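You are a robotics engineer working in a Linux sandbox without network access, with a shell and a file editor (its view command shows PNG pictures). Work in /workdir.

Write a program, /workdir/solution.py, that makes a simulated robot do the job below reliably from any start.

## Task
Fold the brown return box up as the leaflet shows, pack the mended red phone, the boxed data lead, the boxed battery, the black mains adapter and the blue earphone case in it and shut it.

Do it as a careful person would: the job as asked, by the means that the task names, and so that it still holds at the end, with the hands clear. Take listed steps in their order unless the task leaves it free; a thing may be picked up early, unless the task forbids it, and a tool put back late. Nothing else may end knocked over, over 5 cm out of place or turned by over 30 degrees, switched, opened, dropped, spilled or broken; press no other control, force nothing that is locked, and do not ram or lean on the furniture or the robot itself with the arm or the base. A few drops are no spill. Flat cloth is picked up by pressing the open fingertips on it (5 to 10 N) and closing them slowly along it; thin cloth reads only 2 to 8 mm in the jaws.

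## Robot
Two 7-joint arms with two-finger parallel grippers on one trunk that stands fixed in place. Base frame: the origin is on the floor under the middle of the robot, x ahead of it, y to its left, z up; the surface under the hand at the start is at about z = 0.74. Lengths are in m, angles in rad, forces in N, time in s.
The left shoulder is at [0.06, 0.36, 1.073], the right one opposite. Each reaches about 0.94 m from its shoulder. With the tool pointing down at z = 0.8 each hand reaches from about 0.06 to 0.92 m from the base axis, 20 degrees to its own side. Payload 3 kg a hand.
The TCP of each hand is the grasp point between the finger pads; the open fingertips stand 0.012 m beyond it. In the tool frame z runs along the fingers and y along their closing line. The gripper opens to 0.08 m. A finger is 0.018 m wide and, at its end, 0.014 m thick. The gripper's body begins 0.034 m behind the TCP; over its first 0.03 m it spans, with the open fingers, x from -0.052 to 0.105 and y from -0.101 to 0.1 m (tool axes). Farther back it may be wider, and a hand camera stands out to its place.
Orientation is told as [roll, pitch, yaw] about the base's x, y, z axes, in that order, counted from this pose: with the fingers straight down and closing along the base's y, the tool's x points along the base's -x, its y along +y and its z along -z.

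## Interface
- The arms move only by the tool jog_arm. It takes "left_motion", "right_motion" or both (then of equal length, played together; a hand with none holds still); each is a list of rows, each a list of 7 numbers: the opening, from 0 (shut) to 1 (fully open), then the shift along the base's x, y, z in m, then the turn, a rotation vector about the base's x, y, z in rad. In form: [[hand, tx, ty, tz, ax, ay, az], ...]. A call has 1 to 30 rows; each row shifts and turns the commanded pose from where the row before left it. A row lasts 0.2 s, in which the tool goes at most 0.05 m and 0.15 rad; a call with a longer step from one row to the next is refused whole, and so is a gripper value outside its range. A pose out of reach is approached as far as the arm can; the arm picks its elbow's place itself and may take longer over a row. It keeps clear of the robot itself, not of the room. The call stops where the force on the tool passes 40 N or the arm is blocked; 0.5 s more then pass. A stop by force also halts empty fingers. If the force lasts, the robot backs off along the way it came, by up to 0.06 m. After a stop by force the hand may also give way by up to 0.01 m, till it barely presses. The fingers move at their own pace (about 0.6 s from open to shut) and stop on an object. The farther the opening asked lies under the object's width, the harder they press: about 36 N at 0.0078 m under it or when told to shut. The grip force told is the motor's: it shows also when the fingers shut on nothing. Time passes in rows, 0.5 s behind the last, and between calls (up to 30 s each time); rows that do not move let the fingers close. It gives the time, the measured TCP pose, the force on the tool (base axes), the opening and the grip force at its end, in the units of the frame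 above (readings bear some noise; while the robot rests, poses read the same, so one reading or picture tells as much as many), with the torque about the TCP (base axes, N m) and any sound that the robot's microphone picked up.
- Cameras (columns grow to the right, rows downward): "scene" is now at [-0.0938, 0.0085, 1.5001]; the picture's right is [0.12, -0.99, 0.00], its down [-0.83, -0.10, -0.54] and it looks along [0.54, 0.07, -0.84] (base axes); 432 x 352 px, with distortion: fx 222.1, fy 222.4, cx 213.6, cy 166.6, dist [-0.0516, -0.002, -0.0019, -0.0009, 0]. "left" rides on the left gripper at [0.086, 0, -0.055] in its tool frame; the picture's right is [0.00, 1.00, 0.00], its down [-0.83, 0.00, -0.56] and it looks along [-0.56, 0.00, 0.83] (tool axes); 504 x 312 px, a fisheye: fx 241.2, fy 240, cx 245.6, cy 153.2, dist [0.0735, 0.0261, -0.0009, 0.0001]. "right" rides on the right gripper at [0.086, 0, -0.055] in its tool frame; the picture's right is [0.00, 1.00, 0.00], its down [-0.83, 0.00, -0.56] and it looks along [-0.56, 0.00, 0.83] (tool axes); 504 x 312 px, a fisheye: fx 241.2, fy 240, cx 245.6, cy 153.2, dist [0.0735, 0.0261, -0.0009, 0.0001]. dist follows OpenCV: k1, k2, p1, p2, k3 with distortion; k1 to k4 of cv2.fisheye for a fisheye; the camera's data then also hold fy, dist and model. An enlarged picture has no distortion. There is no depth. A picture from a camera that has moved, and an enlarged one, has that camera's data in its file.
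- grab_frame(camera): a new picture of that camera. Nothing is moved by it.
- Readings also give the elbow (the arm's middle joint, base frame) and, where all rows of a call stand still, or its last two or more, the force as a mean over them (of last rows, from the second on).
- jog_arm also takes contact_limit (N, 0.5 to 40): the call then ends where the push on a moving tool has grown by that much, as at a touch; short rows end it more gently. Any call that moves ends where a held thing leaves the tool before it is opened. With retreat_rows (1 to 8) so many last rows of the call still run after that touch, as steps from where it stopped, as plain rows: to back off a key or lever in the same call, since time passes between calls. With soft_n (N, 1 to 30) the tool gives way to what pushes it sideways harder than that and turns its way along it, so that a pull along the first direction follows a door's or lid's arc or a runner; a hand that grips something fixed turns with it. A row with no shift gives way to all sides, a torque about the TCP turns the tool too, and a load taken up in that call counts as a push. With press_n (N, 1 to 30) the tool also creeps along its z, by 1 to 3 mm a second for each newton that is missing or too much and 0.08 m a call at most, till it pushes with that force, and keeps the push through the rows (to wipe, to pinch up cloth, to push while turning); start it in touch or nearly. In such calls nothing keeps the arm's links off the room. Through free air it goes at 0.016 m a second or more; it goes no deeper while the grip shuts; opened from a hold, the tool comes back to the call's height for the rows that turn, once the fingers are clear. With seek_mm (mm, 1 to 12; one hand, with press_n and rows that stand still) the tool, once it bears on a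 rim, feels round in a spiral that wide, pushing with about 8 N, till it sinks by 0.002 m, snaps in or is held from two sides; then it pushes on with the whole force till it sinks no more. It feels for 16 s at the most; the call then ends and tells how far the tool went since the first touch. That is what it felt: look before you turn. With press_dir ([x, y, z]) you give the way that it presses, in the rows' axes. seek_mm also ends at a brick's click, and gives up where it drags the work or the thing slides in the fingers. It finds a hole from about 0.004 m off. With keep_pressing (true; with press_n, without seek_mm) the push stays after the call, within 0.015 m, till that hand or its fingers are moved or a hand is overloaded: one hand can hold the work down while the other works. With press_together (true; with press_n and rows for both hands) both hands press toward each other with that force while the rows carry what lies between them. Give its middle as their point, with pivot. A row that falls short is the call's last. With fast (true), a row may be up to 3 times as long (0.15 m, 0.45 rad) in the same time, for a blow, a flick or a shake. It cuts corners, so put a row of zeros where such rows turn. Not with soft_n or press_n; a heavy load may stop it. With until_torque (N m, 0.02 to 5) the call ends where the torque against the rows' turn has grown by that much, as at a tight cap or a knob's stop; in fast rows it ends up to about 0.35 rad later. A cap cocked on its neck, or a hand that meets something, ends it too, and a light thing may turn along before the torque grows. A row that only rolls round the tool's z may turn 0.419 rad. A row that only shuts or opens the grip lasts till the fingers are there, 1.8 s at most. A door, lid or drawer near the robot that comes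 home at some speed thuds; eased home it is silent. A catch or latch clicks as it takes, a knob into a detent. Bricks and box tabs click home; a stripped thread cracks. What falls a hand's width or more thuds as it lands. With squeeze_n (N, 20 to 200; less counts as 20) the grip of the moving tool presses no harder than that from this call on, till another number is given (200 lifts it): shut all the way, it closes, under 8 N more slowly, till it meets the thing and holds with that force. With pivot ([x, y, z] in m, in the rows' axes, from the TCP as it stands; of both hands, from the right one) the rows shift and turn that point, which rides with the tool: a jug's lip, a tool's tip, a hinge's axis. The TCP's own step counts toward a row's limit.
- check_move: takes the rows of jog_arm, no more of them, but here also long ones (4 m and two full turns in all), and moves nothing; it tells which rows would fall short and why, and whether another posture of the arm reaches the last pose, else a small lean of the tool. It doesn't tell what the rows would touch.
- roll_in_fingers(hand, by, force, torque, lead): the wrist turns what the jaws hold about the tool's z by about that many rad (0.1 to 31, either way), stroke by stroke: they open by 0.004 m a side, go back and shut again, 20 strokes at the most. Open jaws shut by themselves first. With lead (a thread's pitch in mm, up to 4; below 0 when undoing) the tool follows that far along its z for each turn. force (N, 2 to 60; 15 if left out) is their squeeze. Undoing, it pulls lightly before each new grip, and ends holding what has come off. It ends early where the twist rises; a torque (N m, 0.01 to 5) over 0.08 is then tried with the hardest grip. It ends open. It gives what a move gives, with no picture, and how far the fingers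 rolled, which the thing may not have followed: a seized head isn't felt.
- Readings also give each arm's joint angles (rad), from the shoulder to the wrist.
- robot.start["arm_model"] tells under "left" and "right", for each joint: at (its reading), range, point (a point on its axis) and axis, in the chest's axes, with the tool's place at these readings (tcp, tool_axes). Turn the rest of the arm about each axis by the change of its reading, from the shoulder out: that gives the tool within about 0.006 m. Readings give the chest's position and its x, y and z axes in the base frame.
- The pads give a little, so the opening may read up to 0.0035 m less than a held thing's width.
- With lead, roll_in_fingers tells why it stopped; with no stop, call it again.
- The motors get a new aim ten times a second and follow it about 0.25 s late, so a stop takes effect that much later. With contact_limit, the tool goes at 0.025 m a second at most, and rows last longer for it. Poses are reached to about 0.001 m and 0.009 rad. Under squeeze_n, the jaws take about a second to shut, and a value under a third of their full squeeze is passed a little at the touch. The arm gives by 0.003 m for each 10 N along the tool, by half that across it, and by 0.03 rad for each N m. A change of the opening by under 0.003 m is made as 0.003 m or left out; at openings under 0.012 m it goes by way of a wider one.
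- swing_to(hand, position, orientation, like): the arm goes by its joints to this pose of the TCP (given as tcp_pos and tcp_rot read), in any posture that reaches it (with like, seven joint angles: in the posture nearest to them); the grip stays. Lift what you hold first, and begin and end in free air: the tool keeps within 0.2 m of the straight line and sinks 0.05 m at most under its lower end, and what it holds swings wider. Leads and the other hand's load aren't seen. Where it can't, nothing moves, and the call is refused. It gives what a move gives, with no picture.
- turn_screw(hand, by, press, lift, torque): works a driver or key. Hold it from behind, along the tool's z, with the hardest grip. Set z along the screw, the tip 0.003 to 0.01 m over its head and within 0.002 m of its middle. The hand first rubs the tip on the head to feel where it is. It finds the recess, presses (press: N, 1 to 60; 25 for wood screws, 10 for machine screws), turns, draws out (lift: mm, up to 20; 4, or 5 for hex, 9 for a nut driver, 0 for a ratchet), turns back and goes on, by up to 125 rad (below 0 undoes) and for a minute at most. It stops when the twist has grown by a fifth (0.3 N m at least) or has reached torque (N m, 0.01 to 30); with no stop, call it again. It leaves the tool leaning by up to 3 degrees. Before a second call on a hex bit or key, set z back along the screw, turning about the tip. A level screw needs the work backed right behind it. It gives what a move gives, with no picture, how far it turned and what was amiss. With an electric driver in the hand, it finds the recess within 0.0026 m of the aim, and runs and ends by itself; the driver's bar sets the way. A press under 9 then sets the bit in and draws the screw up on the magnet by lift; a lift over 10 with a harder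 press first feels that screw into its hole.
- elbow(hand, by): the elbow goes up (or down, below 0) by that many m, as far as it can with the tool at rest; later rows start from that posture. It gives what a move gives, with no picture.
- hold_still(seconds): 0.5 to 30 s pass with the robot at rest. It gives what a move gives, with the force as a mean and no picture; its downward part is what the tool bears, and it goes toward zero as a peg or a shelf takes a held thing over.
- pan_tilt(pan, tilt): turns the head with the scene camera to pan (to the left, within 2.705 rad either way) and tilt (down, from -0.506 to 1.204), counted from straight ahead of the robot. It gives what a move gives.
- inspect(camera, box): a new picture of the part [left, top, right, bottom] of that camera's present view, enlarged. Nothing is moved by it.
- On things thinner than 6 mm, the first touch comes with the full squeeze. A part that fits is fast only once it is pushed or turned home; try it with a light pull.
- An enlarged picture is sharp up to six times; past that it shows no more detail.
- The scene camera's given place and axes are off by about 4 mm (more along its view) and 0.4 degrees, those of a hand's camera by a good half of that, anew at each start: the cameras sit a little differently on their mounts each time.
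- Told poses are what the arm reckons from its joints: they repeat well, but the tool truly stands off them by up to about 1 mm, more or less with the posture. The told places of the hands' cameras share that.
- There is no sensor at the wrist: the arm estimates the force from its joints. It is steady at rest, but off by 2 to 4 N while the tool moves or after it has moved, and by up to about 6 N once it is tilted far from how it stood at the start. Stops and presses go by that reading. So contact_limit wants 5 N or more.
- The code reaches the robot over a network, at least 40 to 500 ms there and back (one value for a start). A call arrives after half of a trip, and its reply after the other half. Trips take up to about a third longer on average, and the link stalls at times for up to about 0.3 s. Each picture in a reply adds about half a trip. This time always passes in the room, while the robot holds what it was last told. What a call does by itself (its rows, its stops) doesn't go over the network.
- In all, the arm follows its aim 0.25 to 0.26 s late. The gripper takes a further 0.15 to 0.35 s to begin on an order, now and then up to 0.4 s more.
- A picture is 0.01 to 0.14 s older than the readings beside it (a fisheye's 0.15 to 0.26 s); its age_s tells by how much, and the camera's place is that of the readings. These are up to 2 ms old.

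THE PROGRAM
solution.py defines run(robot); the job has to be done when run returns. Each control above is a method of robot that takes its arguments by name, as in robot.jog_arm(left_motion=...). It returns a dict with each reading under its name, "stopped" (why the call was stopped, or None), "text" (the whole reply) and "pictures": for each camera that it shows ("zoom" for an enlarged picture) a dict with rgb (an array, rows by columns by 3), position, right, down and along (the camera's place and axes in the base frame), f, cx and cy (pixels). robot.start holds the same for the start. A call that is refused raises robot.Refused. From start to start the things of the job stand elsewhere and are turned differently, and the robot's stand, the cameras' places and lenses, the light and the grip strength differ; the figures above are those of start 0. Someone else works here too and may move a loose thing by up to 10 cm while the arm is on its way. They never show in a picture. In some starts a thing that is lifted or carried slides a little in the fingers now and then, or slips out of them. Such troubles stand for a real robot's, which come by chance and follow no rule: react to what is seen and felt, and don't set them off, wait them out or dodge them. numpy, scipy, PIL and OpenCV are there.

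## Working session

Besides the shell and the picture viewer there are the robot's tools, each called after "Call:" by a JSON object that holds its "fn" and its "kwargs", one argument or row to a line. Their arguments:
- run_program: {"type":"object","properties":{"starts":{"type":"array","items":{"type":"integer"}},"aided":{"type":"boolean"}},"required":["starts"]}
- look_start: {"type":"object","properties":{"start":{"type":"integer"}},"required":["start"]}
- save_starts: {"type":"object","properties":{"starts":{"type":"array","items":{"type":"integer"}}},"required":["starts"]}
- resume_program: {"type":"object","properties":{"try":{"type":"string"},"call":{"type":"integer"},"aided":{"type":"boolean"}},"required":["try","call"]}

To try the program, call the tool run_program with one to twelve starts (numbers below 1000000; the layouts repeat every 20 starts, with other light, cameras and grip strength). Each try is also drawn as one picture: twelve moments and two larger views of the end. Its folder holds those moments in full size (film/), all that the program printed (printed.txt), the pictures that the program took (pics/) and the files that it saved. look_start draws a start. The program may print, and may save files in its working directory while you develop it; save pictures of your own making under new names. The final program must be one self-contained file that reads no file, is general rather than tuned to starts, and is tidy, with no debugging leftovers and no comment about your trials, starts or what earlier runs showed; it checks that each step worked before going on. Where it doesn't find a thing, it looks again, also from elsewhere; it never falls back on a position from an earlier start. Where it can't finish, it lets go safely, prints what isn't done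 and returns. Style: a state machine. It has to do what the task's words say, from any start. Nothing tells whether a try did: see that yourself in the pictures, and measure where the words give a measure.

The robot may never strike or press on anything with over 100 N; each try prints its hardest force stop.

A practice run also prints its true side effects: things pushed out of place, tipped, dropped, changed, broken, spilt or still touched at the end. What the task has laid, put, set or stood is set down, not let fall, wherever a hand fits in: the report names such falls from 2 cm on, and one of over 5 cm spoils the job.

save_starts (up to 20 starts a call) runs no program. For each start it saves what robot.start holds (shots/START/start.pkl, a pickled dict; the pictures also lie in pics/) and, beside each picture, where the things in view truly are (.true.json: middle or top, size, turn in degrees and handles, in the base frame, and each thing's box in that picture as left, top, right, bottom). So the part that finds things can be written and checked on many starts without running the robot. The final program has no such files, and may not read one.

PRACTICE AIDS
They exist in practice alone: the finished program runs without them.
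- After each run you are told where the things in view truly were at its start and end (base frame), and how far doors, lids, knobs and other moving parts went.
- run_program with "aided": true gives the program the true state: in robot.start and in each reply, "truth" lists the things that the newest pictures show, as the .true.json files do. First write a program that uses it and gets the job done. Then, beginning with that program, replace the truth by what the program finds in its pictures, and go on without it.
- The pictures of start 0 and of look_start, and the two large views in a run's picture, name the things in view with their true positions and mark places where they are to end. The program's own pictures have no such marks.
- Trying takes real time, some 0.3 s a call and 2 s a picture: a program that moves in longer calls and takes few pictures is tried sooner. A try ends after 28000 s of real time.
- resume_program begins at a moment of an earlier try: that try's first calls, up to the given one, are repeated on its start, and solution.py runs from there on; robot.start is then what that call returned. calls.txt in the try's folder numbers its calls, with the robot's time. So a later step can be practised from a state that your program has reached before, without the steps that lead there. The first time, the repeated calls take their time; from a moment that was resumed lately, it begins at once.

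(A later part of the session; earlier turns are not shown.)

View /workdir/v/m.png

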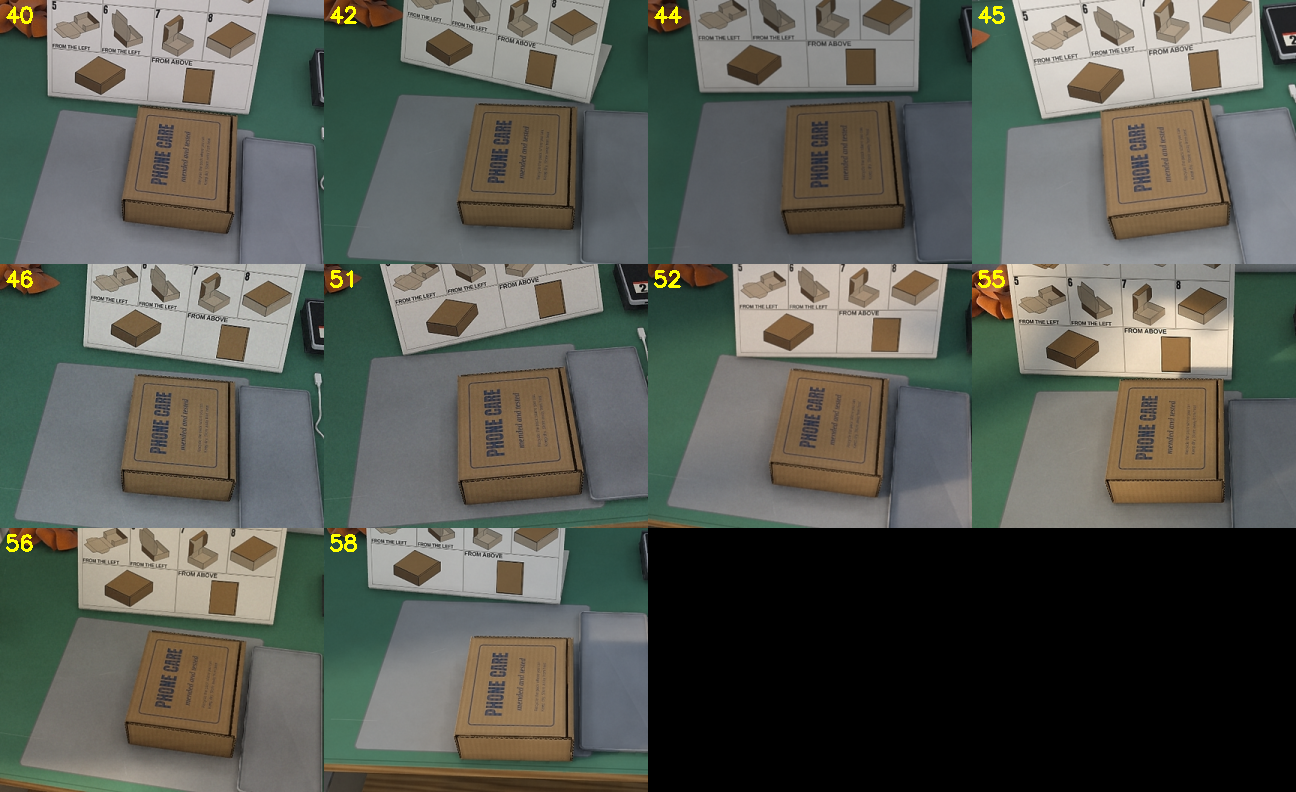

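```bash
cd /workdir; cat src/g_job.py
```

```text
# ---------------------------------------------------------------- the job

SPRING_BACK = 0.553     # a crease rests further in by this share of any further bending
ATTEMPTS = 6
HOLD = vec(-106, -79), vec(106, 90)      # the part of the base that the wings and the flap leave free


class Job:
    """What is known of the bench, and the states of the job."""

    def __init__(self, robot):
        self.arms = Arms(robot)
        self.eyes = Eyes(robot, self.arms)
        self.box = self.tray = self.leaflet = self.table_edge = self.last_look = self.load = None
        self.bends = {}
        self.packed = {}      # for each packed good, points of its top in the box's frame
        self.expect()

    # ---- looking

    def headroom(self):
        return 290 if self.box is None else max(140, self.box.corners()[:, 2].max() + 60)

    def survey(self):
        """Find the blank, the tray, the leaflet and the table's edge, and calibrate the cameras on the blank."""
        arms, eyes = self.arms, self.eyes
        arms.park(height=290)
        box = search_box(eyes.zoom_round(Frame(560, 100), 380), Box(520, 180, 0), 250, range(-60, 61, 3))
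        views = [eyes.zoom(eyes.window(box.corners()))]
        box, share = fit_box(views, box)
        require(share > 0.5, "the blank isn't in sight")
        for hand, v in (("left", 100), ("right", -100)):
            views += [eyes.from_above(hand, box.point((0, v, 0)), azimuth) for azimuth in (180, 0)]
            arms.park(hand, height=260)
        box, share = fit_box(views, box, mounts=eyes.mounts, reaches=(10, 5, 3, 3))
        require(share > 0.8, "the pictures of the blank disagree")
        eyes.balances.update({view.camera: view.white_balance(box) for view in views})
        bench = eyes.zoom_round(Frame(560, 100), 380)
        goods = [find_good(bench, good, Frame(box.x, box.y - 330), 280) for good in GOODS.values()]
        goods = [good.origin for good in goods if good]
        require(goods, "the goods aren't in sight")
        self.tray = find_tray(bench, Frame(*np.mean(goods, 0)[:2]))
        self.leaflet = find_leaflet(bench, Frame(box.x + 200, box.y))
        self.table_edge = find_table_edge(bench, Frame(box.x, 0))
        require(self.tray and self.leaflet, "the tray or the leaflet isn't in sight")
        self.box = box
        self.look()

    def rough_places(self, box):
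        """Where to look for the box: at its last place, then where wider pictures or a hand's camera show it."""
        yield box
        yaws = box.yaw + np.arange(-45, 46, 3)
        for reach in (150, 300):
            yield search_box(self.eyes.zoom_round(box, reach + 250), box, reach, yaws)
        view = self.eyes.from_above("left", box.origin, 180, 320)
        self.arms.park("left", height=320)
        yield search_box(view, box, 200, yaws)

    def expect(self, *creases, shapes=({},)):
        """Note which creases are about to move, and which shapes the box may have at the next look."""
        self.creases, self.shapes = creases, shapes

    def look(self):
        """Take the hands away, find the box anew and measure the creases that have moved."""
        self.arms.park(height=self.headroom())
        for place in self.rough_places(self.box.folded(self.shapes[0])):
            shapes = [self.box.folded(angles).moved(place.x, place.y, place.yaw) for angles in self.shapes]
            window = self.eyes.window(np.concatenate([shape.corners() for shape in shapes]))
            view = self.eyes.zoom(window)
            fits = [measure_box(view, shape, self.creases, self.table_edge) for shape in shapes]
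            box, share = max(fits, key=lambda fit: fit[1])
            if share > 0.65:
                self.box, self.last_look = box, (window, view)
                return self.expect()
        raise Setback("the box isn't to be found")

    def reach(self, **goals):
        """Bring the hands over their places of work, and make sure that the box hasn't moved meanwhile."""
        self.arms.travel(self.headroom(), **goals)
        window, before = self.last_look
        require(not has_moved(self.box, before, self.eyes.zoom(window)), "the box has been moved")
        return Folder(self.arms, self.box)

    # ---- sliding the box

    def station(self, back_from_leaflet, from_tray):
        """A place for the box with room for the hands between it and the leaflet."""
        x = min(max(515, self.table_edge + 120), self.leaflet - back_from_leaflet)
        return Frame(x, tray_rim(self.tray)[:, 1].max() + from_tray)

    def slide_to(self, goal, front_grip=(0, -88, 50)):
        """Take the box by a wall that stands and slide it to the goal."""
        arms, box = self.arms, self.box
        if np.linalg.norm(goal.origin - box.origin) < 8 and abs(box.yaw) < 3:
            return
        grip, azimuth, gap = (front_grip, 180, 40) if box.is_latched() else ((-112, 0, 50), -90, 64)
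        self.reach(right=box.at(grip + 70 * UP, box.tool(azimuth), gap))
        arms.go("right", box.at(grip), step=12)
        require(1.5 < arms.jaws("right", 0, squeeze=20) < 13, "the wall isn't in the jaws")
        path = []
        for share in (0.25, 0.5, 0.75, 1):
            x, y, _ = box.origin + share * (goal.origin - box.origin)
            self.box = box.moved(x, y + 0.4 * abs(box.yaw) * sin(180 * share), box.yaw * (1 - share))
            path.append(self.box.at(grip, self.box.tool(azimuth)))
        arms.go("right", *path, step=12, turn=1.7)
        arms.jaws("right", gap)
        self.look()
        require(np.linalg.norm(goal.origin - self.box.origin) < 12 and abs(self.box.yaw) < 4, "the box didn't slide along")

    # ---- folding

    def next_bend(self, name, usual, rest):
        """How far to bend a crease so that it comes to rest as wanted, judged by the last bend."""
        if name in self.bends and self.box.angles[name] > rest - 25:
            usual = self.bends[name] + (rest - self.box.angles[name]) / SPRING_BACK
        self.bends[name] = min(usual, 176)
        return self.bends[name]

    def set_to_work(self, hand, start, spot, rot, gap=0, force=25):
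        """Bring a hand to the start of its stroke, and hold the card down at a spot with the other."""
        folder = self.reach(**{hand: start, OTHER[hand]: self.box.at(self.box.spot(*spot) + 105 * UP, rot, gap)})
        folder.hold_down(OTHER[hand], *spot, force)
        return folder

    def over_edge(self, crease, length, rot):
        """A waypoint well above the place of a flat panel's edge."""
        return self.box.at((*crease.behind(0, length + 7)[:2], 100 + self.box.spot(0, FLAP_V)[2]), rot, 0)

    def raise_panel(self, name, hand, rot, hold, alongs, length, radius, bend, rest, seconds=0.5):
        """Pry a panel off the table and bend it past its place, while the other hand holds the card down."""
        angle = self.box.angles[name]
        if angle > rest - 8:
            return
        pry_at, bend_at = (Crease(name, along) for along in alongs)
        folder = self.set_to_work(hand, self.over_edge(bend_at if angle > 10 else pry_at, length, rot), *hold)
        if PANELS[name].parent == "lid":
            self.expect("back wall", name, shapes=[{name: rest}])
        else:
            self.expect(name, shapes=[{name: rest, **{ear: -15 for ear in PANELS if PANELS[ear].parent == name}}])
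        if angle <= 10:
            folder.pry(hand, pry_at, length, 45)
            folder.drop_edge(hand, pry_at, length, 45)
        folder.overbend(hand, bend_at, length, radius, self.next_bend(name, bend, rest), angle > 45, seconds)
        folder.ease_off(OTHER[hand], *hold[0])
        self.look()
        require(self.box.angles[name] > rest - 8, f"the {name} doesn't stand")

    def raise_side(self, side):
        if side == "near":
            hold = (40, 75), self.box.tool(180, 20, 8)
            self.raise_panel("near side", "right", self.box.tool(-90, -10), hold, (-20, -70), WALL, 48, 155, 87, 60)
        else:
            self.slide_to(self.station(285, 240))
            hold = (-50, -75), self.box.tool(0)
            self.raise_panel("far side", "left", self.box.tool(90), hold, (20, 75), WALL, 48, 156, 87, 60)

    def fold_ear(self, side, end):
        name = f"{side} {end} ear"
        if self.box.angles[name] > 78:
            return
        self.slide_to(self.station(285, 240) if side == "far" else self.station(160, 275))
        box, s, e = self.box, SIGN[side], SIGN[end]
        hand = "left" if end == "back" else "right"
        start = box.at((s * (SIDE_U + 4), e * (EAR_V + 50), 110), box.tool(90 * e, 0, 4 * s * e), 64)
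        folder = self.set_to_work(hand, start, (10, -120 * e), box.tool(90 - 90 * e, 15, 5 - 5 * e))
        self.expect(name, shapes=[{name: 87}])
        folder.turn_ear(hand, side, end, 7 if name in self.bends else 8.8)
        self.bends[name] = 170
        self.look()
        require(self.box.angles[name] > 78, f"the {name} isn't turned in")

    def latch_front(self):
        """Raise the front wall, roll it over the ears and press its tabs into the base."""
        if self.box.is_latched() and self.arms.clicks >= 2:
            return
        self.slide_to(self.station(160, 275))
        arms, box, u, length = self.arms, self.box, 62, 131.5
        rolled = sum(box.angles[name] for name in UNLATCHED[0]) > 130
        edge_height = box.place_of("inner wall", (0, -WALL_V - length, 0))[2]
        start = box.at((u, -110, 150), box.tool(180, 10, -25), 80) if rolled else box.at((u, -243, 100), box.tool(180, 10), 0)
        folder = self.set_to_work("right", start, (-20, 78), box.tool(180, 0, 12), force=20)
        self.expect(shapes=[LATCHED] + UNLATCHED)
        if not box.is_latched():
            arms.clicks = 0
        if rolled:
            folder.catch_wall("right")
        else:
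            crease = Crease("front wall", u)
            folder.trace("right", [(u, -243, 30)], 20)
            if edge_height < 8:
                folder.pry("right", crease, length, 41, push=6)
                folder.drop_edge("right", crease, length, 41)
            if edge_height < 25:
                folder.pry("right", crease, length, 18, push=5, start=6)
            folder.roll_over("right", u)
            folder.come_astride("right")
        folder.fold_inner_wall("right")
        for _ in range(3):
            if arms.clicks < 2:
                folder.rock_tabs_home("right")
        arms.jaws("right", 40)
        require(arms.clicks >= 2, "the tabs didn't click home")
        self.expect(shapes=[LATCHED])
        self.look()

    def raise_back(self):
        """Take the lid by its flap and swing it up till the back wall stands, while the right hand holds the box."""
        self.slide_to(self.station(175, 115))
        arms, box, crease = self.arms, self.box, Crease("flap", 20)
        folder = self.set_to_work("left", self.over_edge(crease, FLAP, box.tool(180)), (0, 176), box.tool(-90, -12), 40)
        self.expect("back wall", "flap", shapes=[OPEN, {"flap": 15}])
        if box.angles["flap"] <= 10:
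            folder.pry("left", crease, FLAP + 1, 50)
            folder.drop_edge("left", crease, FLAP + 1, 50)
        folder.take_flap("left")
        arms.travel(right=box.at((-40, -88, 130), box.tool(180, -25), 40))
        arms.go("right", box.at((-50, -88, 80)), box.at((-40, -88, 54)), step=25)
        require(7 < arms.jaws("right", 0, squeeze=40) < 14, "the front wall isn't in the jaws")
        folder.swing_lid("left")
        arms.jaws("right", 40)
        self.box = box.folded(OPEN)
        self.look()
        require(self.box.angles["back wall"] > 12, "the back wall hasn't come up")

    def fold_wing(self, side):
        self.slide_to(self.station(270 if side == "far" else 175, 115))
        box = self.box
        if side == "near":
            hold = (28, 312), box.tool(180, 20, 8)
            self.raise_panel("near wing", "right", box.tool(-90, -10), hold, (235, 218), WING, 43, 168, 87)
        else:
            hold = (-76, 220), box.tool(0, 20)
            self.raise_panel("far wing", "left", box.tool(90), hold, (275, 285), WING, 43, 168, 87)

    def fold_flap(self):
        if self.box.spot(0, FLAP_V)[2] < 70:      # the lid has sunk too low to be brought over
            self.raise_back()
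        self.slide_to(self.station(175, 115))
        hold = (0, 176), self.box.tool(-90, -12), 40
        self.raise_panel("flap", "left", self.box.tool(180), hold, (35, 35), FLAP + 1, 43, 124, 58)

    # ---- packing

    def follow_tray(self, view):
        tray = find_tray(view, self.tray)
        if tray and np.linalg.norm(tray.origin - self.tray.origin) > 12:
            self.tray = tray

    def pile(self, name, u, v, length=6, width=6):
        """How high the packed goods other than the named one lie in a rectangle of the box's base."""
        return max((top[0, 2] for other, top in self.packed.items()
                    if other != name and room(Frame(u, v), length, width, top) < 0), default=0)

    def locate(self, name):
        """Look for a good on the tray, then in the box and round about; tells the best sighting, or None."""
        eyes, box, tray = self.eyes, self.box, self.tray
        searches = [(False, tray, 170), (True, box, 120), (False, tray, 270), (True, tray, 200), (False, box, 250)]
        best = None
        for from_above, around, reach in searches:
            self.arms.park("right", height=self.headroom())
            view = eyes.from_above("right", around.origin, 270) if from_above else eyes.zoom_round(around, reach + 40)
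            if around is tray and not from_above:
                self.follow_tray(view)
            seen = find_good(view, GOODS[name], around, reach)
            if not seen or (seen.score < 1 and self.pile(name, *box.local(seen.origin)[:2])):
                continue      # a weak match on another good is that one's print
            if not best or seen.score > best.score:
                best = seen
            if best.score > 1.2:
                break
        return best

    def overhang(self, seen, margin=0):
        """By how much, in u and v, a good reaches out of the hold."""
        points = self.box.local(seen.footprint())[:, :2]
        return np.minimum(points.min(0) - HOLD[0] - margin, 0) + np.maximum(points.max(0) - HOLD[1] + margin, 0)

    def is_packed(self, seen):
        return seen is not None and not self.overhang(seen).any()

    def grip_on(self, seen):
        """The frame in which the jaws take a good across its width."""
        return Frame(seen.x, seen.y, self.tray.yaw - 90 if seen.shape.is_round else 270 + wrap(2 * (seen.yaw - 270)) / 2)

    def hover_over(self, name, seen):
        """Bring the open right hand over a good; tells how it lies, and points that the goods around it cover."""
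        for _ in range(3):
            grip = self.grip_on(seen)
            self.arms.travel(130, right=grip.at((0, 0, 110), grip.tool(0), seen.shape.width + 16))
            view = self.eyes.grab("right")
            seen = find_good(view, GOODS[name], grip, 110) or find_good(view, GOODS[name], grip, 20, least=0.65)
            require(seen, f"the {name} isn't under the hand")
            if np.linalg.norm(seen.origin - grip.origin) < 15:
                break
        others = [find_good(view, GOODS[other], seen, 130) for other in GOODS.keys() - self.packed.keys() - {name}]
        points = [other.footprint() for other in others if other and not seen.covers(other)]
        return seen, np.concatenate([np.empty((0, 3)), *points])

    def drag(self, seen, shift):
        """Feel down for a good's top with the fingertips and slide it along under them."""
        arms = self.arms
        require(arms.lower("right", seen.shape.height + TIP - 4, force=4), "the fingers have met nothing")
        arms.go("right", BASE.at(arms.aim["right"][0] + shift), step=4)
        arms.go("right", BASE.at(arms.aim["right"][0] + 20 * UP), step=10)

    def draw_clear(self, seen, neighbours):
        """Slide a hemmed-in good to the nearest spot where the jaws have room; tells whether there is one."""
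        grip, shape = self.grip_on(seen), seen.shape
        bounds = np.r_[neighbours, tray_rim(self.tray)]

        def margin(shift):
            return room(grip, shape.length, shape.width, bounds - shift)

        for shift in (distance * vec(cos(a), sin(a), 0) for distance in range(8, 81, 4) for a in range(0, 360, 15)):
            way_is_free = all(margin(shift * k / 5) >= min(6, margin(0)) for k in range(1, 6))
            if way_is_free and jaw_room(shape, grip, neighbours - shift) > 7:
                self.arms.go("right", grip.at((0, 0, shape.height + 25 + TIP), grip.tool(0), 8), step=12)
                self.drag(seen, shift)
                return True
        return False

    def make_room(self, name, seen):
        """Hover over a good with room for the hand round it; tells what hover_over does, or None if there is no room."""
        for _ in range(3):
            seen, neighbours = self.hover_over(name, seen)
            grip = self.grip_on(seen)
            if body_room(grip.point((0, 0, TIP)), grip.tool(0), self.box.edges()) < 5:
                aside = Frame(self.box.x, min(seen.y + 215, self.station(175, 275).y))
                self.slide_to(aside, (70 if seen.x < aside.x else -70, -88, 63))
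            elif jaw_room(seen.shape, grip, neighbours) > 3:
                return seen, neighbours
            elif not self.draw_clear(seen, neighbours):
                break
        return None

    def pick(self, name, seen, neighbours):
        """Take a good as deep as the tray allows; where the rim is in a finger's way, the good is first drawn off it."""
        arms, grip, shape = self.arms, self.grip_on(seen), seen.shape
        top, gap = TRAY_FLOOR + shape.height, shape.width + 16
        arms.go("right", (None, grip.tool(0), gap), grip.at((0, 0, top + TIP + 4)), step=12)
        for regrips_left in (3, 2, 1, 0):
            rim = grip.local(tray_rim(self.tray))
            rim = rim[np.abs(rim[:, 0]) < 12, 1]      # where the rim crosses the jaws' line
            floor = TRAY_RIM if (np.abs(rim) < (gap + FINGER) / 2).any() else TRAY_FLOOR
            blocked = arms.lower("right", max(floor, top - 42) + TIP + 1)
            height = arms.pos("right")[2]
            arms.go("right", grip.at((0, 0, height + blocked)))
            width = arms.jaws("right", 0, squeeze=20)
            self.load = shape = min(GOODS[name].shapes, key=lambda other: abs(other.width - width))
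            require(abs(shape.width - width) < 5, f"the {name} isn't in the jaws")
            sides = np.unique(np.sign(rim[np.abs(rim) < gap / 2 + FINGER + 6]))
            if height - TIP < max(TRAY_RIM - 2.5, top - 25) or len(sides) != 1 or not regrips_left:
                break
            grip = Frame(*grip.point((0, -sides[0] * np.clip(jaw_room(shape, grip, neighbours), 10, 20), 0))[:2], grip.yaw)
            arms.go("right", grip.at((0, 0, height + 1)), step=4)
            gap = arms.jaws("right", shape.width + 9)
        arms.go("right", grip.at((0, 0, height + 10)), step=5)

    def put_down(self, height):
        """Lower what the right hand holds to that height, or till it rests on something, and let go of it."""
        self.arms.lower("right", height)
        self.arms.jaws("right", self.load.width + 8)
        self.load = None

    def stow(self, name):
        """Carry the good in the right hand to its berth and set it down; tells how it lies there."""
        arms, box = self.arms, self.box
        u, v = GOODS[name].berth
        azimuth = 0 if u < 0 else 180
        tilted = box.tool(azimuth, 0, 9 * np.sign(u * -v))      # so that the gripper's body clears the walls
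        arms.go("right", BASE.at((*arms.aim["right"][0][:2], 95)), box.at((u, v, 95), tilted), step=30)
        arms.go("right", box.at((u, v, 38 + self.pile(name, u, v, self.load.length, self.load.width + 2 * FINGER))), step=12)
        self.put_down(22)
        arms.go("right", box.at((u, v, 120), box.tool(azimuth)), step=20)
        return find_good(self.eyes.grab("right"), GOODS[name], Frame(*box.point((u, v, 0))[:2]), 40, least=0.75)

    def nudge_in(self, name, seen):
        """Slide a good that has landed by a wall of the box into the hold; tells how it lies then."""
        box = self.box
        u, v, _ = box.local(seen.origin)
        spot = box.point((np.clip(u, -88, 88), max(v, -53), seen.shape.height + TIP))
        tools = [box.tool(0 if u < 0 else 180, lean, roll) for lean in (0, -8, 8) for roll in (0, -8, 8)]
        tool = max(tools, key=lambda rot: min(4, body_room(spot, rot, box.edges())))
        self.arms.travel(130, right=BASE.at((*spot[:2], 85), tool, 0))
        self.drag(seen, box.axes @ vec(*-self.overhang(seen, 6), 0))
        return find_good(self.eyes.from_above("right", box.origin, 270), GOODS[name], box, 110)

    def pack(self, name):
        """Put a good into the box; one that is hemmed in waits till the check, when its neighbours have gone."""
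        seen = self.locate(name)
        require(seen or name in self.packed, f"the {name} isn't to be found")
        if not seen:
            return      # it was packed, and another good lies on it
        self.packed.pop(name, None)
        if room(self.box, 2 * SIDE_U, 2 * WALL_V, seen.origin[None]) > 0:
            within_reach = self.make_room(name, seen)
            if not within_reach:
                return
            self.pick(name, *within_reach)
            seen = self.stow(name)
        if seen and not self.is_packed(seen):
            seen = self.nudge_in(name, seen)
        require(self.is_packed(seen), f"the {name} isn't in its place in the box")
        self.packed[name] = self.box.local(seen.footprint()) + seen.shape.height * UP

    def check_contents(self):
        """Look into the box, pack whatever isn't lying there, and bring the box back if it had to make way."""
        view = self.eyes.from_above("right", self.box.origin, 270)
        for name, good in GOODS.items():
            if name not in self.packed or not self.is_packed(find_good(view, good, self.box, 110)):
                self.pack(name)
        require(len(self.packed) == len(GOODS), "there is no room for the jaws round a good")
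        self.slide_to(self.station(175, 115), (0, -88, 63))

    # ---- shutting

    def shut_lid(self):
        """Bring the lid over with the left gripper's body, tuck the flap in with the right fingers and press the lid home."""
        self.look()
        arms, box = self.arms, self.box

        def finger(v, z, u=0, gap=None):
            return box.at((u, v - 13.4, z + 7.3), box.tool(-90, -25), gap)

        def body(v, z):
            flare = 14 + 12.4 * min(1, (111.5 - z) / 40)
            return box.at((-35, v + BODY_END, z - BODY_FOOT), box.tool(180), 80 if v > 52 else min(80, 2 * (v + 5 - flare)))

        _, v, z = box.place_of("flap", PANELS["flap"].hinge) - PANELS["back wall"].hinge
        radius, drop = np.hypot(v, z), np.clip(z - 49, 5, 69)
        angles = np.linspace(np.degrees(np.arctan2(z, v)), 60, 5)
        arc = [(WALL_V + radius * cos(angle), max(51, radius * sin(angle) - drop)) for angle in angles]
        self.reach(left=body(arc[0][0] + 45, 290), right=finger(-112, 123, -35, 80))
        arms.go("right", finger(-102, 42, -35))
        arms.go("right", finger(-94.5, 42, -35), step=4)
        arms.swing("left", body(arc[0][0] + 45, 150), [-1.0, 0.5, 0.7, 2.55, -1.0, 0.4, 0.6])
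        arms.go("left", body(arc[0][0] + 25, 51))
        self.expect("lid", "back wall", shapes=[SHUT, AJAR])
        over = arc + [(150, 118), (120, 108), (108, 106), (93, 106), (80, 104), (70, 101), (61, 94)]
        arms.go("left", *(body(*place) for place in over), step=12)
        arms.go("right", finger(-130, 50, -35), finger(-165, 120, gap=0), finger(-135, 165))
        arms.go("left", body(55, 89), body(50, 83), body(50, 80), step=3)
        arms.go("right", finger(-125, 175), finger(-92, 170))
        tuck = ((-92, 150), (-92, 135), (-90, 122), (-85, 112), (-78, 104), (-72, 98))
        arms.go("right", *(finger(*place) for place in tuck), step=6)
        arms.move(left=[body(49, 76), body(48, 73), body(48, 70)],
                  right=[finger(-72, 89), finger(-74, 82), finger(-77, 76)], step=2)
        arms.go("right", finger(-92, 78), finger(-95, 112), finger(-52, 112), step=10)
        arms.go("right", finger(-52, 72), step=4)
        arms.go("left", box.at((-35, 175, 45)), box.at((-35, 190, 140)), step=10)
        arms.go("right", finger(-52, 100), step=10)
        self.look()
        require(self.box.angles["back wall"] + self.box.angles["lid"] > 174, "the lid isn't down")

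    # ---- after a setback

    def let_go(self):
        """Free both hands and lift them off the work."""
        arms = self.arms
        if self.load and abs(arms.width("right") - self.load.width) < 5:
            self.put_down(TIP + 2)
        self.load = None
        for hand in HANDS:
            if arms.pos(hand)[2] < 200:
                if arms.width(hand) > 1:
                    arms.jaws(hand, min(80, arms.width(hand) + 20))
                arms.go(hand, BASE.at(arms.aim[hand][0] + 70 * UP), step=15)

    def recover(self):
        self.let_go()
        if self.box:
            self.look()
        else:
            self.eyes.turn_head()


STATES = [("find the things", Job.survey),
          *((f"raise the {side} side", Job.raise_side, side) for side in ("near", "far")),
          *((f"turn in the {side} {end} ear", Job.fold_ear, side, end) for side in ("far", "near") for end in ("back", "front")),
          ("roll the front wall over", Job.latch_front),
          ("raise the back wall", Job.raise_back),
          *((f"fold the {side} wing", Job.fold_wing, side) for side in ("far", "near")),
          ("fold the flap", Job.fold_flap),
          *((f"pack the {name}", Job.pack, name) for name in GOODS),
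          ("check the contents", Job.check_contents),
          ("shut the lid", Job.shut_lid)]
```

```bash
cd /workdir; cat src/a_motion.py src/b_box.py src/h_run.py
```

```text
"""Fold the return box, pack the five goods in it and shut it.

Lengths are in mm, angles in degrees, and heights count from the table top.
The box frame has its origin in the middle of the box's base: v runs towards
the lid, u across it and away from the robot.
"""
from contextlib import suppress
from itertools import cycle

import cv2
import numpy as np
from scipy.optimize import least_squares
from scipy.spatial.transform import Rotation

HANDS = ("left", "right")
OTHER = {"left": "right", "right": "left"}
TABLE_Z = 740.0
FINGERS_DOWN = np.diag([-1.0, 1.0, -1.0])
UP = np.array([0.0, 0.0, 1.0])
TIP = 12.2            # from the TCP to the fingertips
FINGER = 12.5         # thickness of a fingertip
BODY_END = 101.0      # half length of the gripper's body
BODY_FOOT = 35.3      # from the TCP up to the gripper's body
PARK = {"left": ((420, 560, 270), 135), "right": ((450, -440, 270), 225)}
PARK_POSTURE = {"left": [-0.5, -0.35, 0.0, 2.6, 0.0, 0.9, -1.3],
                "right": [-0.2, -0.35, 0.0, 2.6, 0.0, 0.9, -1.0]}
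MID_AZIMUTH = {"left": 115, "right": 245}


class Setback(Exception):
    """A step did not go as planned."""


class Slip(Setback):
    """What the jaws held has left them."""


def require(condition, complaint):
    if not condition:
        raise Setback(complaint)


def vec(*values):
    return np.array(values, float)


def sin(angle):
    return np.sin(np.radians(angle))


def cos(angle):
    return np.cos(np.radians(angle))


def spin(axis, angle):
    return Rotation.from_euler(axis, angle, degrees=True).as_matrix()


def wrap(angle, middle=0.0):
    return (angle - middle + 180) % 360 - 180 + middle


class Frame:
    """A place and a heading on the table."""

    def __init__(self, x=0.0, y=0.0, yaw=0.0):
        self.x, self.y, self.yaw = x, y, yaw
        self.origin = vec(x, y, 0)
        self.axes = spin("z", yaw)

    def point(self, local):
        return self.origin + np.asarray(local, float) @ self.axes.T

    def local(self, point):
        return (point - self.origin) @ self.axes

    def tool(self, azimuth, lean=0, roll=0):
        """Fingers down, with the camera's side towards `azimuth`.

        `lean` tips the wrist away from that side, `roll` tips it along the closing line.
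        """
        return self.axes @ spin("z", azimuth - 180) @ spin("x", -roll) @ spin("y", lean) @ FINGERS_DOWN

    def at(self, local, rot=None, gap=None):
        """A waypoint; the tool's orientation and the jaws' gap stay as they are unless given."""
        return self.point(local), rot, gap


BASE = Frame()


class Arms:
    """Both arms, moved through waypoints."""

    def __init__(self, robot):
        self.robot = robot
        self.reading = robot.start
        self.clicks = 0
        self.aim = {}
        self.gap = {hand: self.width(hand) for hand in HANDS}
        self.resync(*HANDS)

    def pos(self, hand):
        return np.array(self.reading[hand + "_tcp_pos"]) * 1000 - UP * TABLE_Z

    def rot(self, hand):
        return Rotation.from_euler("xyz", self.reading[hand + "_tcp_rot"]).as_matrix() @ FINGERS_DOWN

    def force(self, hand):
        return np.array(self.reading[hand + "_force"])

    def width(self, hand):
        return self.reading[hand + "_width"] * 1000

    def clearance(self, hand):
        """The TCP's height when the shut fingertips, as they are tilted, touch the table."""
        return np.abs(self.aim[hand][1][2]) @ (8, 12, TIP)

    def resync(self, *hands):
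        for hand in hands:
            self.aim[hand] = self.pos(hand), self.rot(hand)

    def _note(self, reading):
        self.reading = reading
        self.clicks += reading["text"].count("click")

    def wait(self, seconds=0.5):
        parts = int(np.ceil(seconds / 30))
        for _ in range(parts):
            self._note(self.robot.hold_still(seconds=seconds / parts))

    def _rows(self, paths, step, turn):
        """Cut the paths into rows of jog_arm, with both hands in step."""
        aim = {hand: self.aim[hand] for hand in paths}
        rows = {hand: [] for hand in paths}
        for k in range(max(map(len, paths.values()))):
            legs, count = {}, 1
            for hand, path in paths.items():
                pos, rot, gap = path[min(k, len(path) - 1)]
                pos = aim[hand][0] if pos is None else pos
                rot = aim[hand][1] if rot is None else rot
                self.gap[hand] = self.gap[hand] if gap is None else gap
                shift = pos - aim[hand][0]
                twist = Rotation.from_matrix(rot @ aim[hand][1].T).as_rotvec()
                count = max(count, np.linalg.norm(shift) / step, np.degrees(np.linalg.norm(twist)) / turn)
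                legs[hand] = np.r_[shift / 1000, twist]
                aim[hand] = pos, rot
            count = int(np.ceil(count))
            for hand in paths:
                opening = float(np.clip(self.gap[hand] / 80, 0, 1))
                rows[hand] += [[opening, *(legs[hand] / count).tolist()]] * count
        return rows

    def move(self, step=40, turn=7.5, squeeze=None, **paths):
        """Play the paths given as left= and right=; raises Setback if a hand doesn't get through."""
        rows = self._rows(paths, step, turn)
        options = {} if squeeze is None else {"squeeze_n": squeeze}
        for first in range(0, len(next(iter(rows.values()))), 30):
            part = {hand: rows[hand][first:first + 30] for hand in rows}
            self._note(self.robot.jog_arm(**{hand + "_motion": part[hand] for hand in part}, **options))
            for hand in part:
                pos, rot = self.aim[hand]
                for row in np.array(part[hand]):
                    pos, rot = pos + row[1:4] * 1000, Rotation.from_rotvec(row[4:]).as_matrix() @ rot
                self.aim[hand] = pos, rot
            why = self.reading["stopped"]
            if not why and any(np.linalg.norm(self.pos(hand) - self.aim[hand][0]) > 16 for hand in part):
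                why = "a hand fell short of its aim"
            if why:
                self.resync(*HANDS)
                raise Slip(why) if "held thing" in why else Setback(why)

    def go(self, hand, *path, **options):
        self.move(**{hand: path}, **options)

    def jaws(self, hand, gap, squeeze=None, pos=None):
        """Set the jaws' gap, wait till the fingers are at rest and tell the width that they reached."""
        with suppress(Slip):
            self.go(hand, (pos, None, gap), squeeze=squeeze)
        for _ in range(6):
            before = self.width(hand)
            if abs(before - gap) < 1:
                break
            self.wait()
            if abs(self.width(hand) - before) < 0.3:
                break
        return self.width(hand)

    def lower(self, hand, height, force=6):
        """Go down to that height in short steps, or till something bears the hand; tells whether it did."""
        rest = self.force(hand)
        x, y, top = self.aim[hand][0]
        for z in np.linspace(top, height, int(np.ceil((top - height) / 2.5)) + 1)[1:]:
            self.go(hand, BASE.at((x, y, z)))
            if (self.force(hand) - rest)[2] > force:
                return True
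        return False

    def _route(self, hand, goal, height):
        """Up and across to above the goal, turning the wrist the way that its joint allows."""
        pos, rot = self.aim[hand]
        azimuths = [wrap(np.degrees(np.arctan2(r[1, 0], r[0, 0])), MID_AZIMUTH[hand]) for r in (rot, goal[1])]
        start, end = vec(*pos[:2], max(pos[2], height)), vec(*goal[0][:2], max(goal[0][2], height))
        return [(start, None, None), ((start + end) / 2, BASE.tool(np.mean(azimuths)), None), (end, goal[1], goal[2])]

    def travel(self, height=150, **goals):
        self.move(step=45, **{hand: self._route(hand, goal, height) for hand, goal in goals.items()})
        self.resync(*goals)      # the robot shifts its own aim whenever it lets go of something
        if any(np.linalg.norm(self.pos(hand) - goal[0]) > 2 for hand, goal in goals.items()):
            self.move(step=20, **{hand: [goal] for hand, goal in goals.items()})

    def swing(self, hand, goal, posture):
        """Go to the goal by the joints, into the posture nearest to the given one."""
        pos, rot, _ = goal
        for _ in range(3):
            with suppress(self.robot.Refused):
                self._note(self.robot.swing_to(
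                    hand=hand, position=((pos + UP * TABLE_Z) / 1000).tolist(), like=list(posture),
                    orientation=Rotation.from_matrix(rot @ FINGERS_DOWN).as_euler("xyz").tolist()))
                self.resync(hand)
                return self.go(hand, goal)
        raise Setback(f"the {hand} arm finds no way into its posture")

    def park(self, *hands, height=150):
        """Take the hands out of the scene camera's view, with the elbows up."""
        goals = {hand: BASE.at(PARK[hand][0], BASE.tool(PARK[hand][1])) for hand in hands or HANDS}
        self.travel(height, **goals)
        for hand, goal in goals.items():
            if abs(self.reading[hand + "_joint angles"][2]) > 0.5:
                self.swing(hand, goal, PARK_POSTURE[hand])


# ---------------------------------------------------------------- the box

CARD = 3.0
SIDE_U, WALL_V, EAR_V, WING_U = 111.5, 91.5, 88.5, 105.5
LID_V, FLAP_V = 153.0, 325.0
WALL, WING, FLAP = 61.5, 55.7, 56.0      # from a panel's crease to its free edge
SIGN = {"near": -1, "far": 1, "front": -1, "back": 1}
LATCHED = {"front wall": 89.6, "wall top": 79.5, "inner wall": 100, "near side": 88.7, "far side": 88.7,
           "near front ear": 89.6, "far front ear": 89.6}
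UNLATCHED = [{"front wall": wall, "wall top": top, "inner wall": inner}
             for wall, top, inner in ((0, 0, 0), (5, 0, 0), (15, 20, 3), (40, 35, 5), (58, 52, 42), (58, 42, 68))]
OPEN = {"back wall": 23, "lid": 8, "flap": 25}
SHUT = {"back wall": 88, "lid": 92, "flap": 87, "near wing": 88, "far wing": 88}
AJAR = {"back wall": 44, "lid": 42, "flap": 60}


class Panel:
    """One panel of the flat blank, hinged on its parent."""

    def __init__(self, parent, hinge, outward, outline):
        self.parent = parent
        self.hinge = vec(*hinge, CARD / 2)
        self.axis = np.cross(vec(*outward, 0), UP)
        corners = np.array([(u, v, CARD / 2) for u, v in outline])
        if np.cross(corners, np.roll(corners, -1, 0))[:, 2].sum() < 0:
            corners = corners[::-1]
        self.corners = corners
        edges = np.roll(corners, -1, 0) - corners
        lengths = np.linalg.norm(edges, axis=1)
        self.edge_normals = np.cross(edges / lengths[:, None], UP)
        counts = np.round(lengths / 6).astype(int)
        self.points = np.concatenate([corner + np.outer((np.arange(n) + 0.5) / n, edge)
                                      for corner, edge, n in zip(corners, edges, counts)])
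        self.normals = np.repeat(self.edge_normals, counts, 0)

    def covers(self, points):
        return (points @ self.edge_normals.T < (self.corners * self.edge_normals).sum(1)).all(1)


def blank_panels():
    def strip(half, v0, v1):
        return [(-half, v0), (half, v0), (half, v1), (-half, v1)]

    panels = {
        "base": Panel(None, (0, 0), (1, 0), strip(SIDE_U, -WALL_V, WALL_V)),
        "front wall": Panel("base", (0, -WALL_V), (0, -1), strip(113, -WALL_V, -152.7)),
        "wall top": Panel("front wall", (0, -152.7), (0, -1), strip(109, -151.2, -161)),
        "inner wall": Panel("wall top", (0, -159.5), (0, -1), [(-109, -159.5), (109, -159.5), (106.5, -219.7), (-106.5, -219.7)]),
        "back wall": Panel("base", (0, WALL_V), (0, 1), strip(111, WALL_V, LID_V)),
        "lid": Panel("back wall", (0, LID_V), (0, 1), strip(WING_U, LID_V, FLAP_V)),
        "flap": Panel("lid", (0, FLAP_V), (0, 1), [(-103.5, FLAP_V), (103.5, FLAP_V), (91, 381), (-91, 381)]),
    }
    wing = [(0, 160), (11.5, 162.5), (23.5, 170.5), (35.5, 183), (46, 200.5), (WING, 220), (WING, 301.5), (0, 322.3)]
    for side in ("near", "far"):
        s = SIGN[side]
        panels[f"{side} side"] = Panel("base", (s * SIDE_U, 0), (s, 0), [
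            (s * u, v) for u, v in [(SIDE_U, -EAR_V), (173, -EAR_V), (173, EAR_V), (SIDE_U, EAR_V)]])
        panels[f"{side} wing"] = Panel("lid", (s * WING_U, 0), (s, 0), [(s * (WING_U + d), v) for d, v in wing])
        for end in ("front", "back"):
            e = SIGN[end]
            panels[f"{side} {end} ear"] = Panel(f"{side} side", (0, e * EAR_V), (0, e), [
                (s * u, e * v) for u, v in [(115, EAR_V), (171, EAR_V), (171, 129), (161, 149), (115, 149)]])
    for name, panel in panels.items():
        joined = [other for key, other in panels.items() if key == panel.parent or other.parent == name]
        panel.cut = ~np.any([other.covers(panel.points + 2 * panel.normals) for other in joined], 0)
    return panels


PANELS = blank_panels()


class Box(Frame):
    """The box's place on the table and the angles of its creases."""

    def __init__(self, x, y, yaw, angles=None):
        super().__init__(x, y, yaw)
        self.angles = dict(angles or dict.fromkeys(PANELS, 0.0))

    def moved(self, x, y, yaw):
        return Box(x, y, yaw, self.angles)

    def folded(self, angles):
        return Box(self.x, self.y, self.yaw, {**self.angles, **angles})

    def is_latched(self):
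        return LATCHED.items() <= self.angles.items()

    def loose_creases(self):
        return [name for name, angle in self.angles.items() if abs(angle) > 2 and not (self.is_latched() and name in LATCHED)]

    def placements(self):
        """For each panel, the rotation and shift that take it from the flat blank to its place."""
        placed = {None: (self.axes, self.origin)}
        for name, panel in PANELS.items():
            rot, shift = placed[panel.parent]
            fold = cv2.Rodrigues(panel.axis * np.radians(self.angles[name]))[0]
            placed[name] = rot @ fold, shift + rot @ (panel.hinge - fold @ panel.hinge)
        del placed[None]
        return placed

    def faces(self, eye):
        """As placements, for that face of each panel which is turned to the eye."""
        return {name: (rot, shift + rot[:, 2] * np.sign((eye - shift - rot @ PANELS[name].hinge) @ rot[:, 2]) * CARD / 2)
                for name, (rot, shift) in self.placements().items()}

    def corners(self):
        return np.concatenate([PANELS[name].corners @ rot.T + shift for name, (rot, shift) in self.placements().items()])

    def edges(self):
        return np.concatenate([PANELS[name].points @ rot.T + shift for name, (rot, shift) in self.placements().items()])

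    def place_of(self, name, point):
        """Where a point of a panel of the flat blank has gone, in the box's frame."""
        rot, shift = self.placements()[name]
        return self.local(rot @ point + shift)

    def spot(self, u, v):
        """As place_of, for a point on the upper face of the base or the lid."""
        return self.place_of("lid" if v > LID_V else "base", (u, v, CARD))


def run(robot):
    job = Job(robot)
    state, setbacks = 0, 0
    while state < len(STATES) and setbacks < ATTEMPTS:
        name, action, *arguments = STATES[state]
        try:
            if setbacks:
                job.recover()
            action(job, *arguments)
            state, setbacks = state + 1, 0
        except (Setback, robot.Refused) as setback:
            print(f"{name}: {setback}")
            setbacks += 1
    if state < len(STATES):
        with suppress(Setback, robot.Refused):
            job.let_go()
        print("Not done:", ", ".join(name for name, *_ in STATES[state:]))
```

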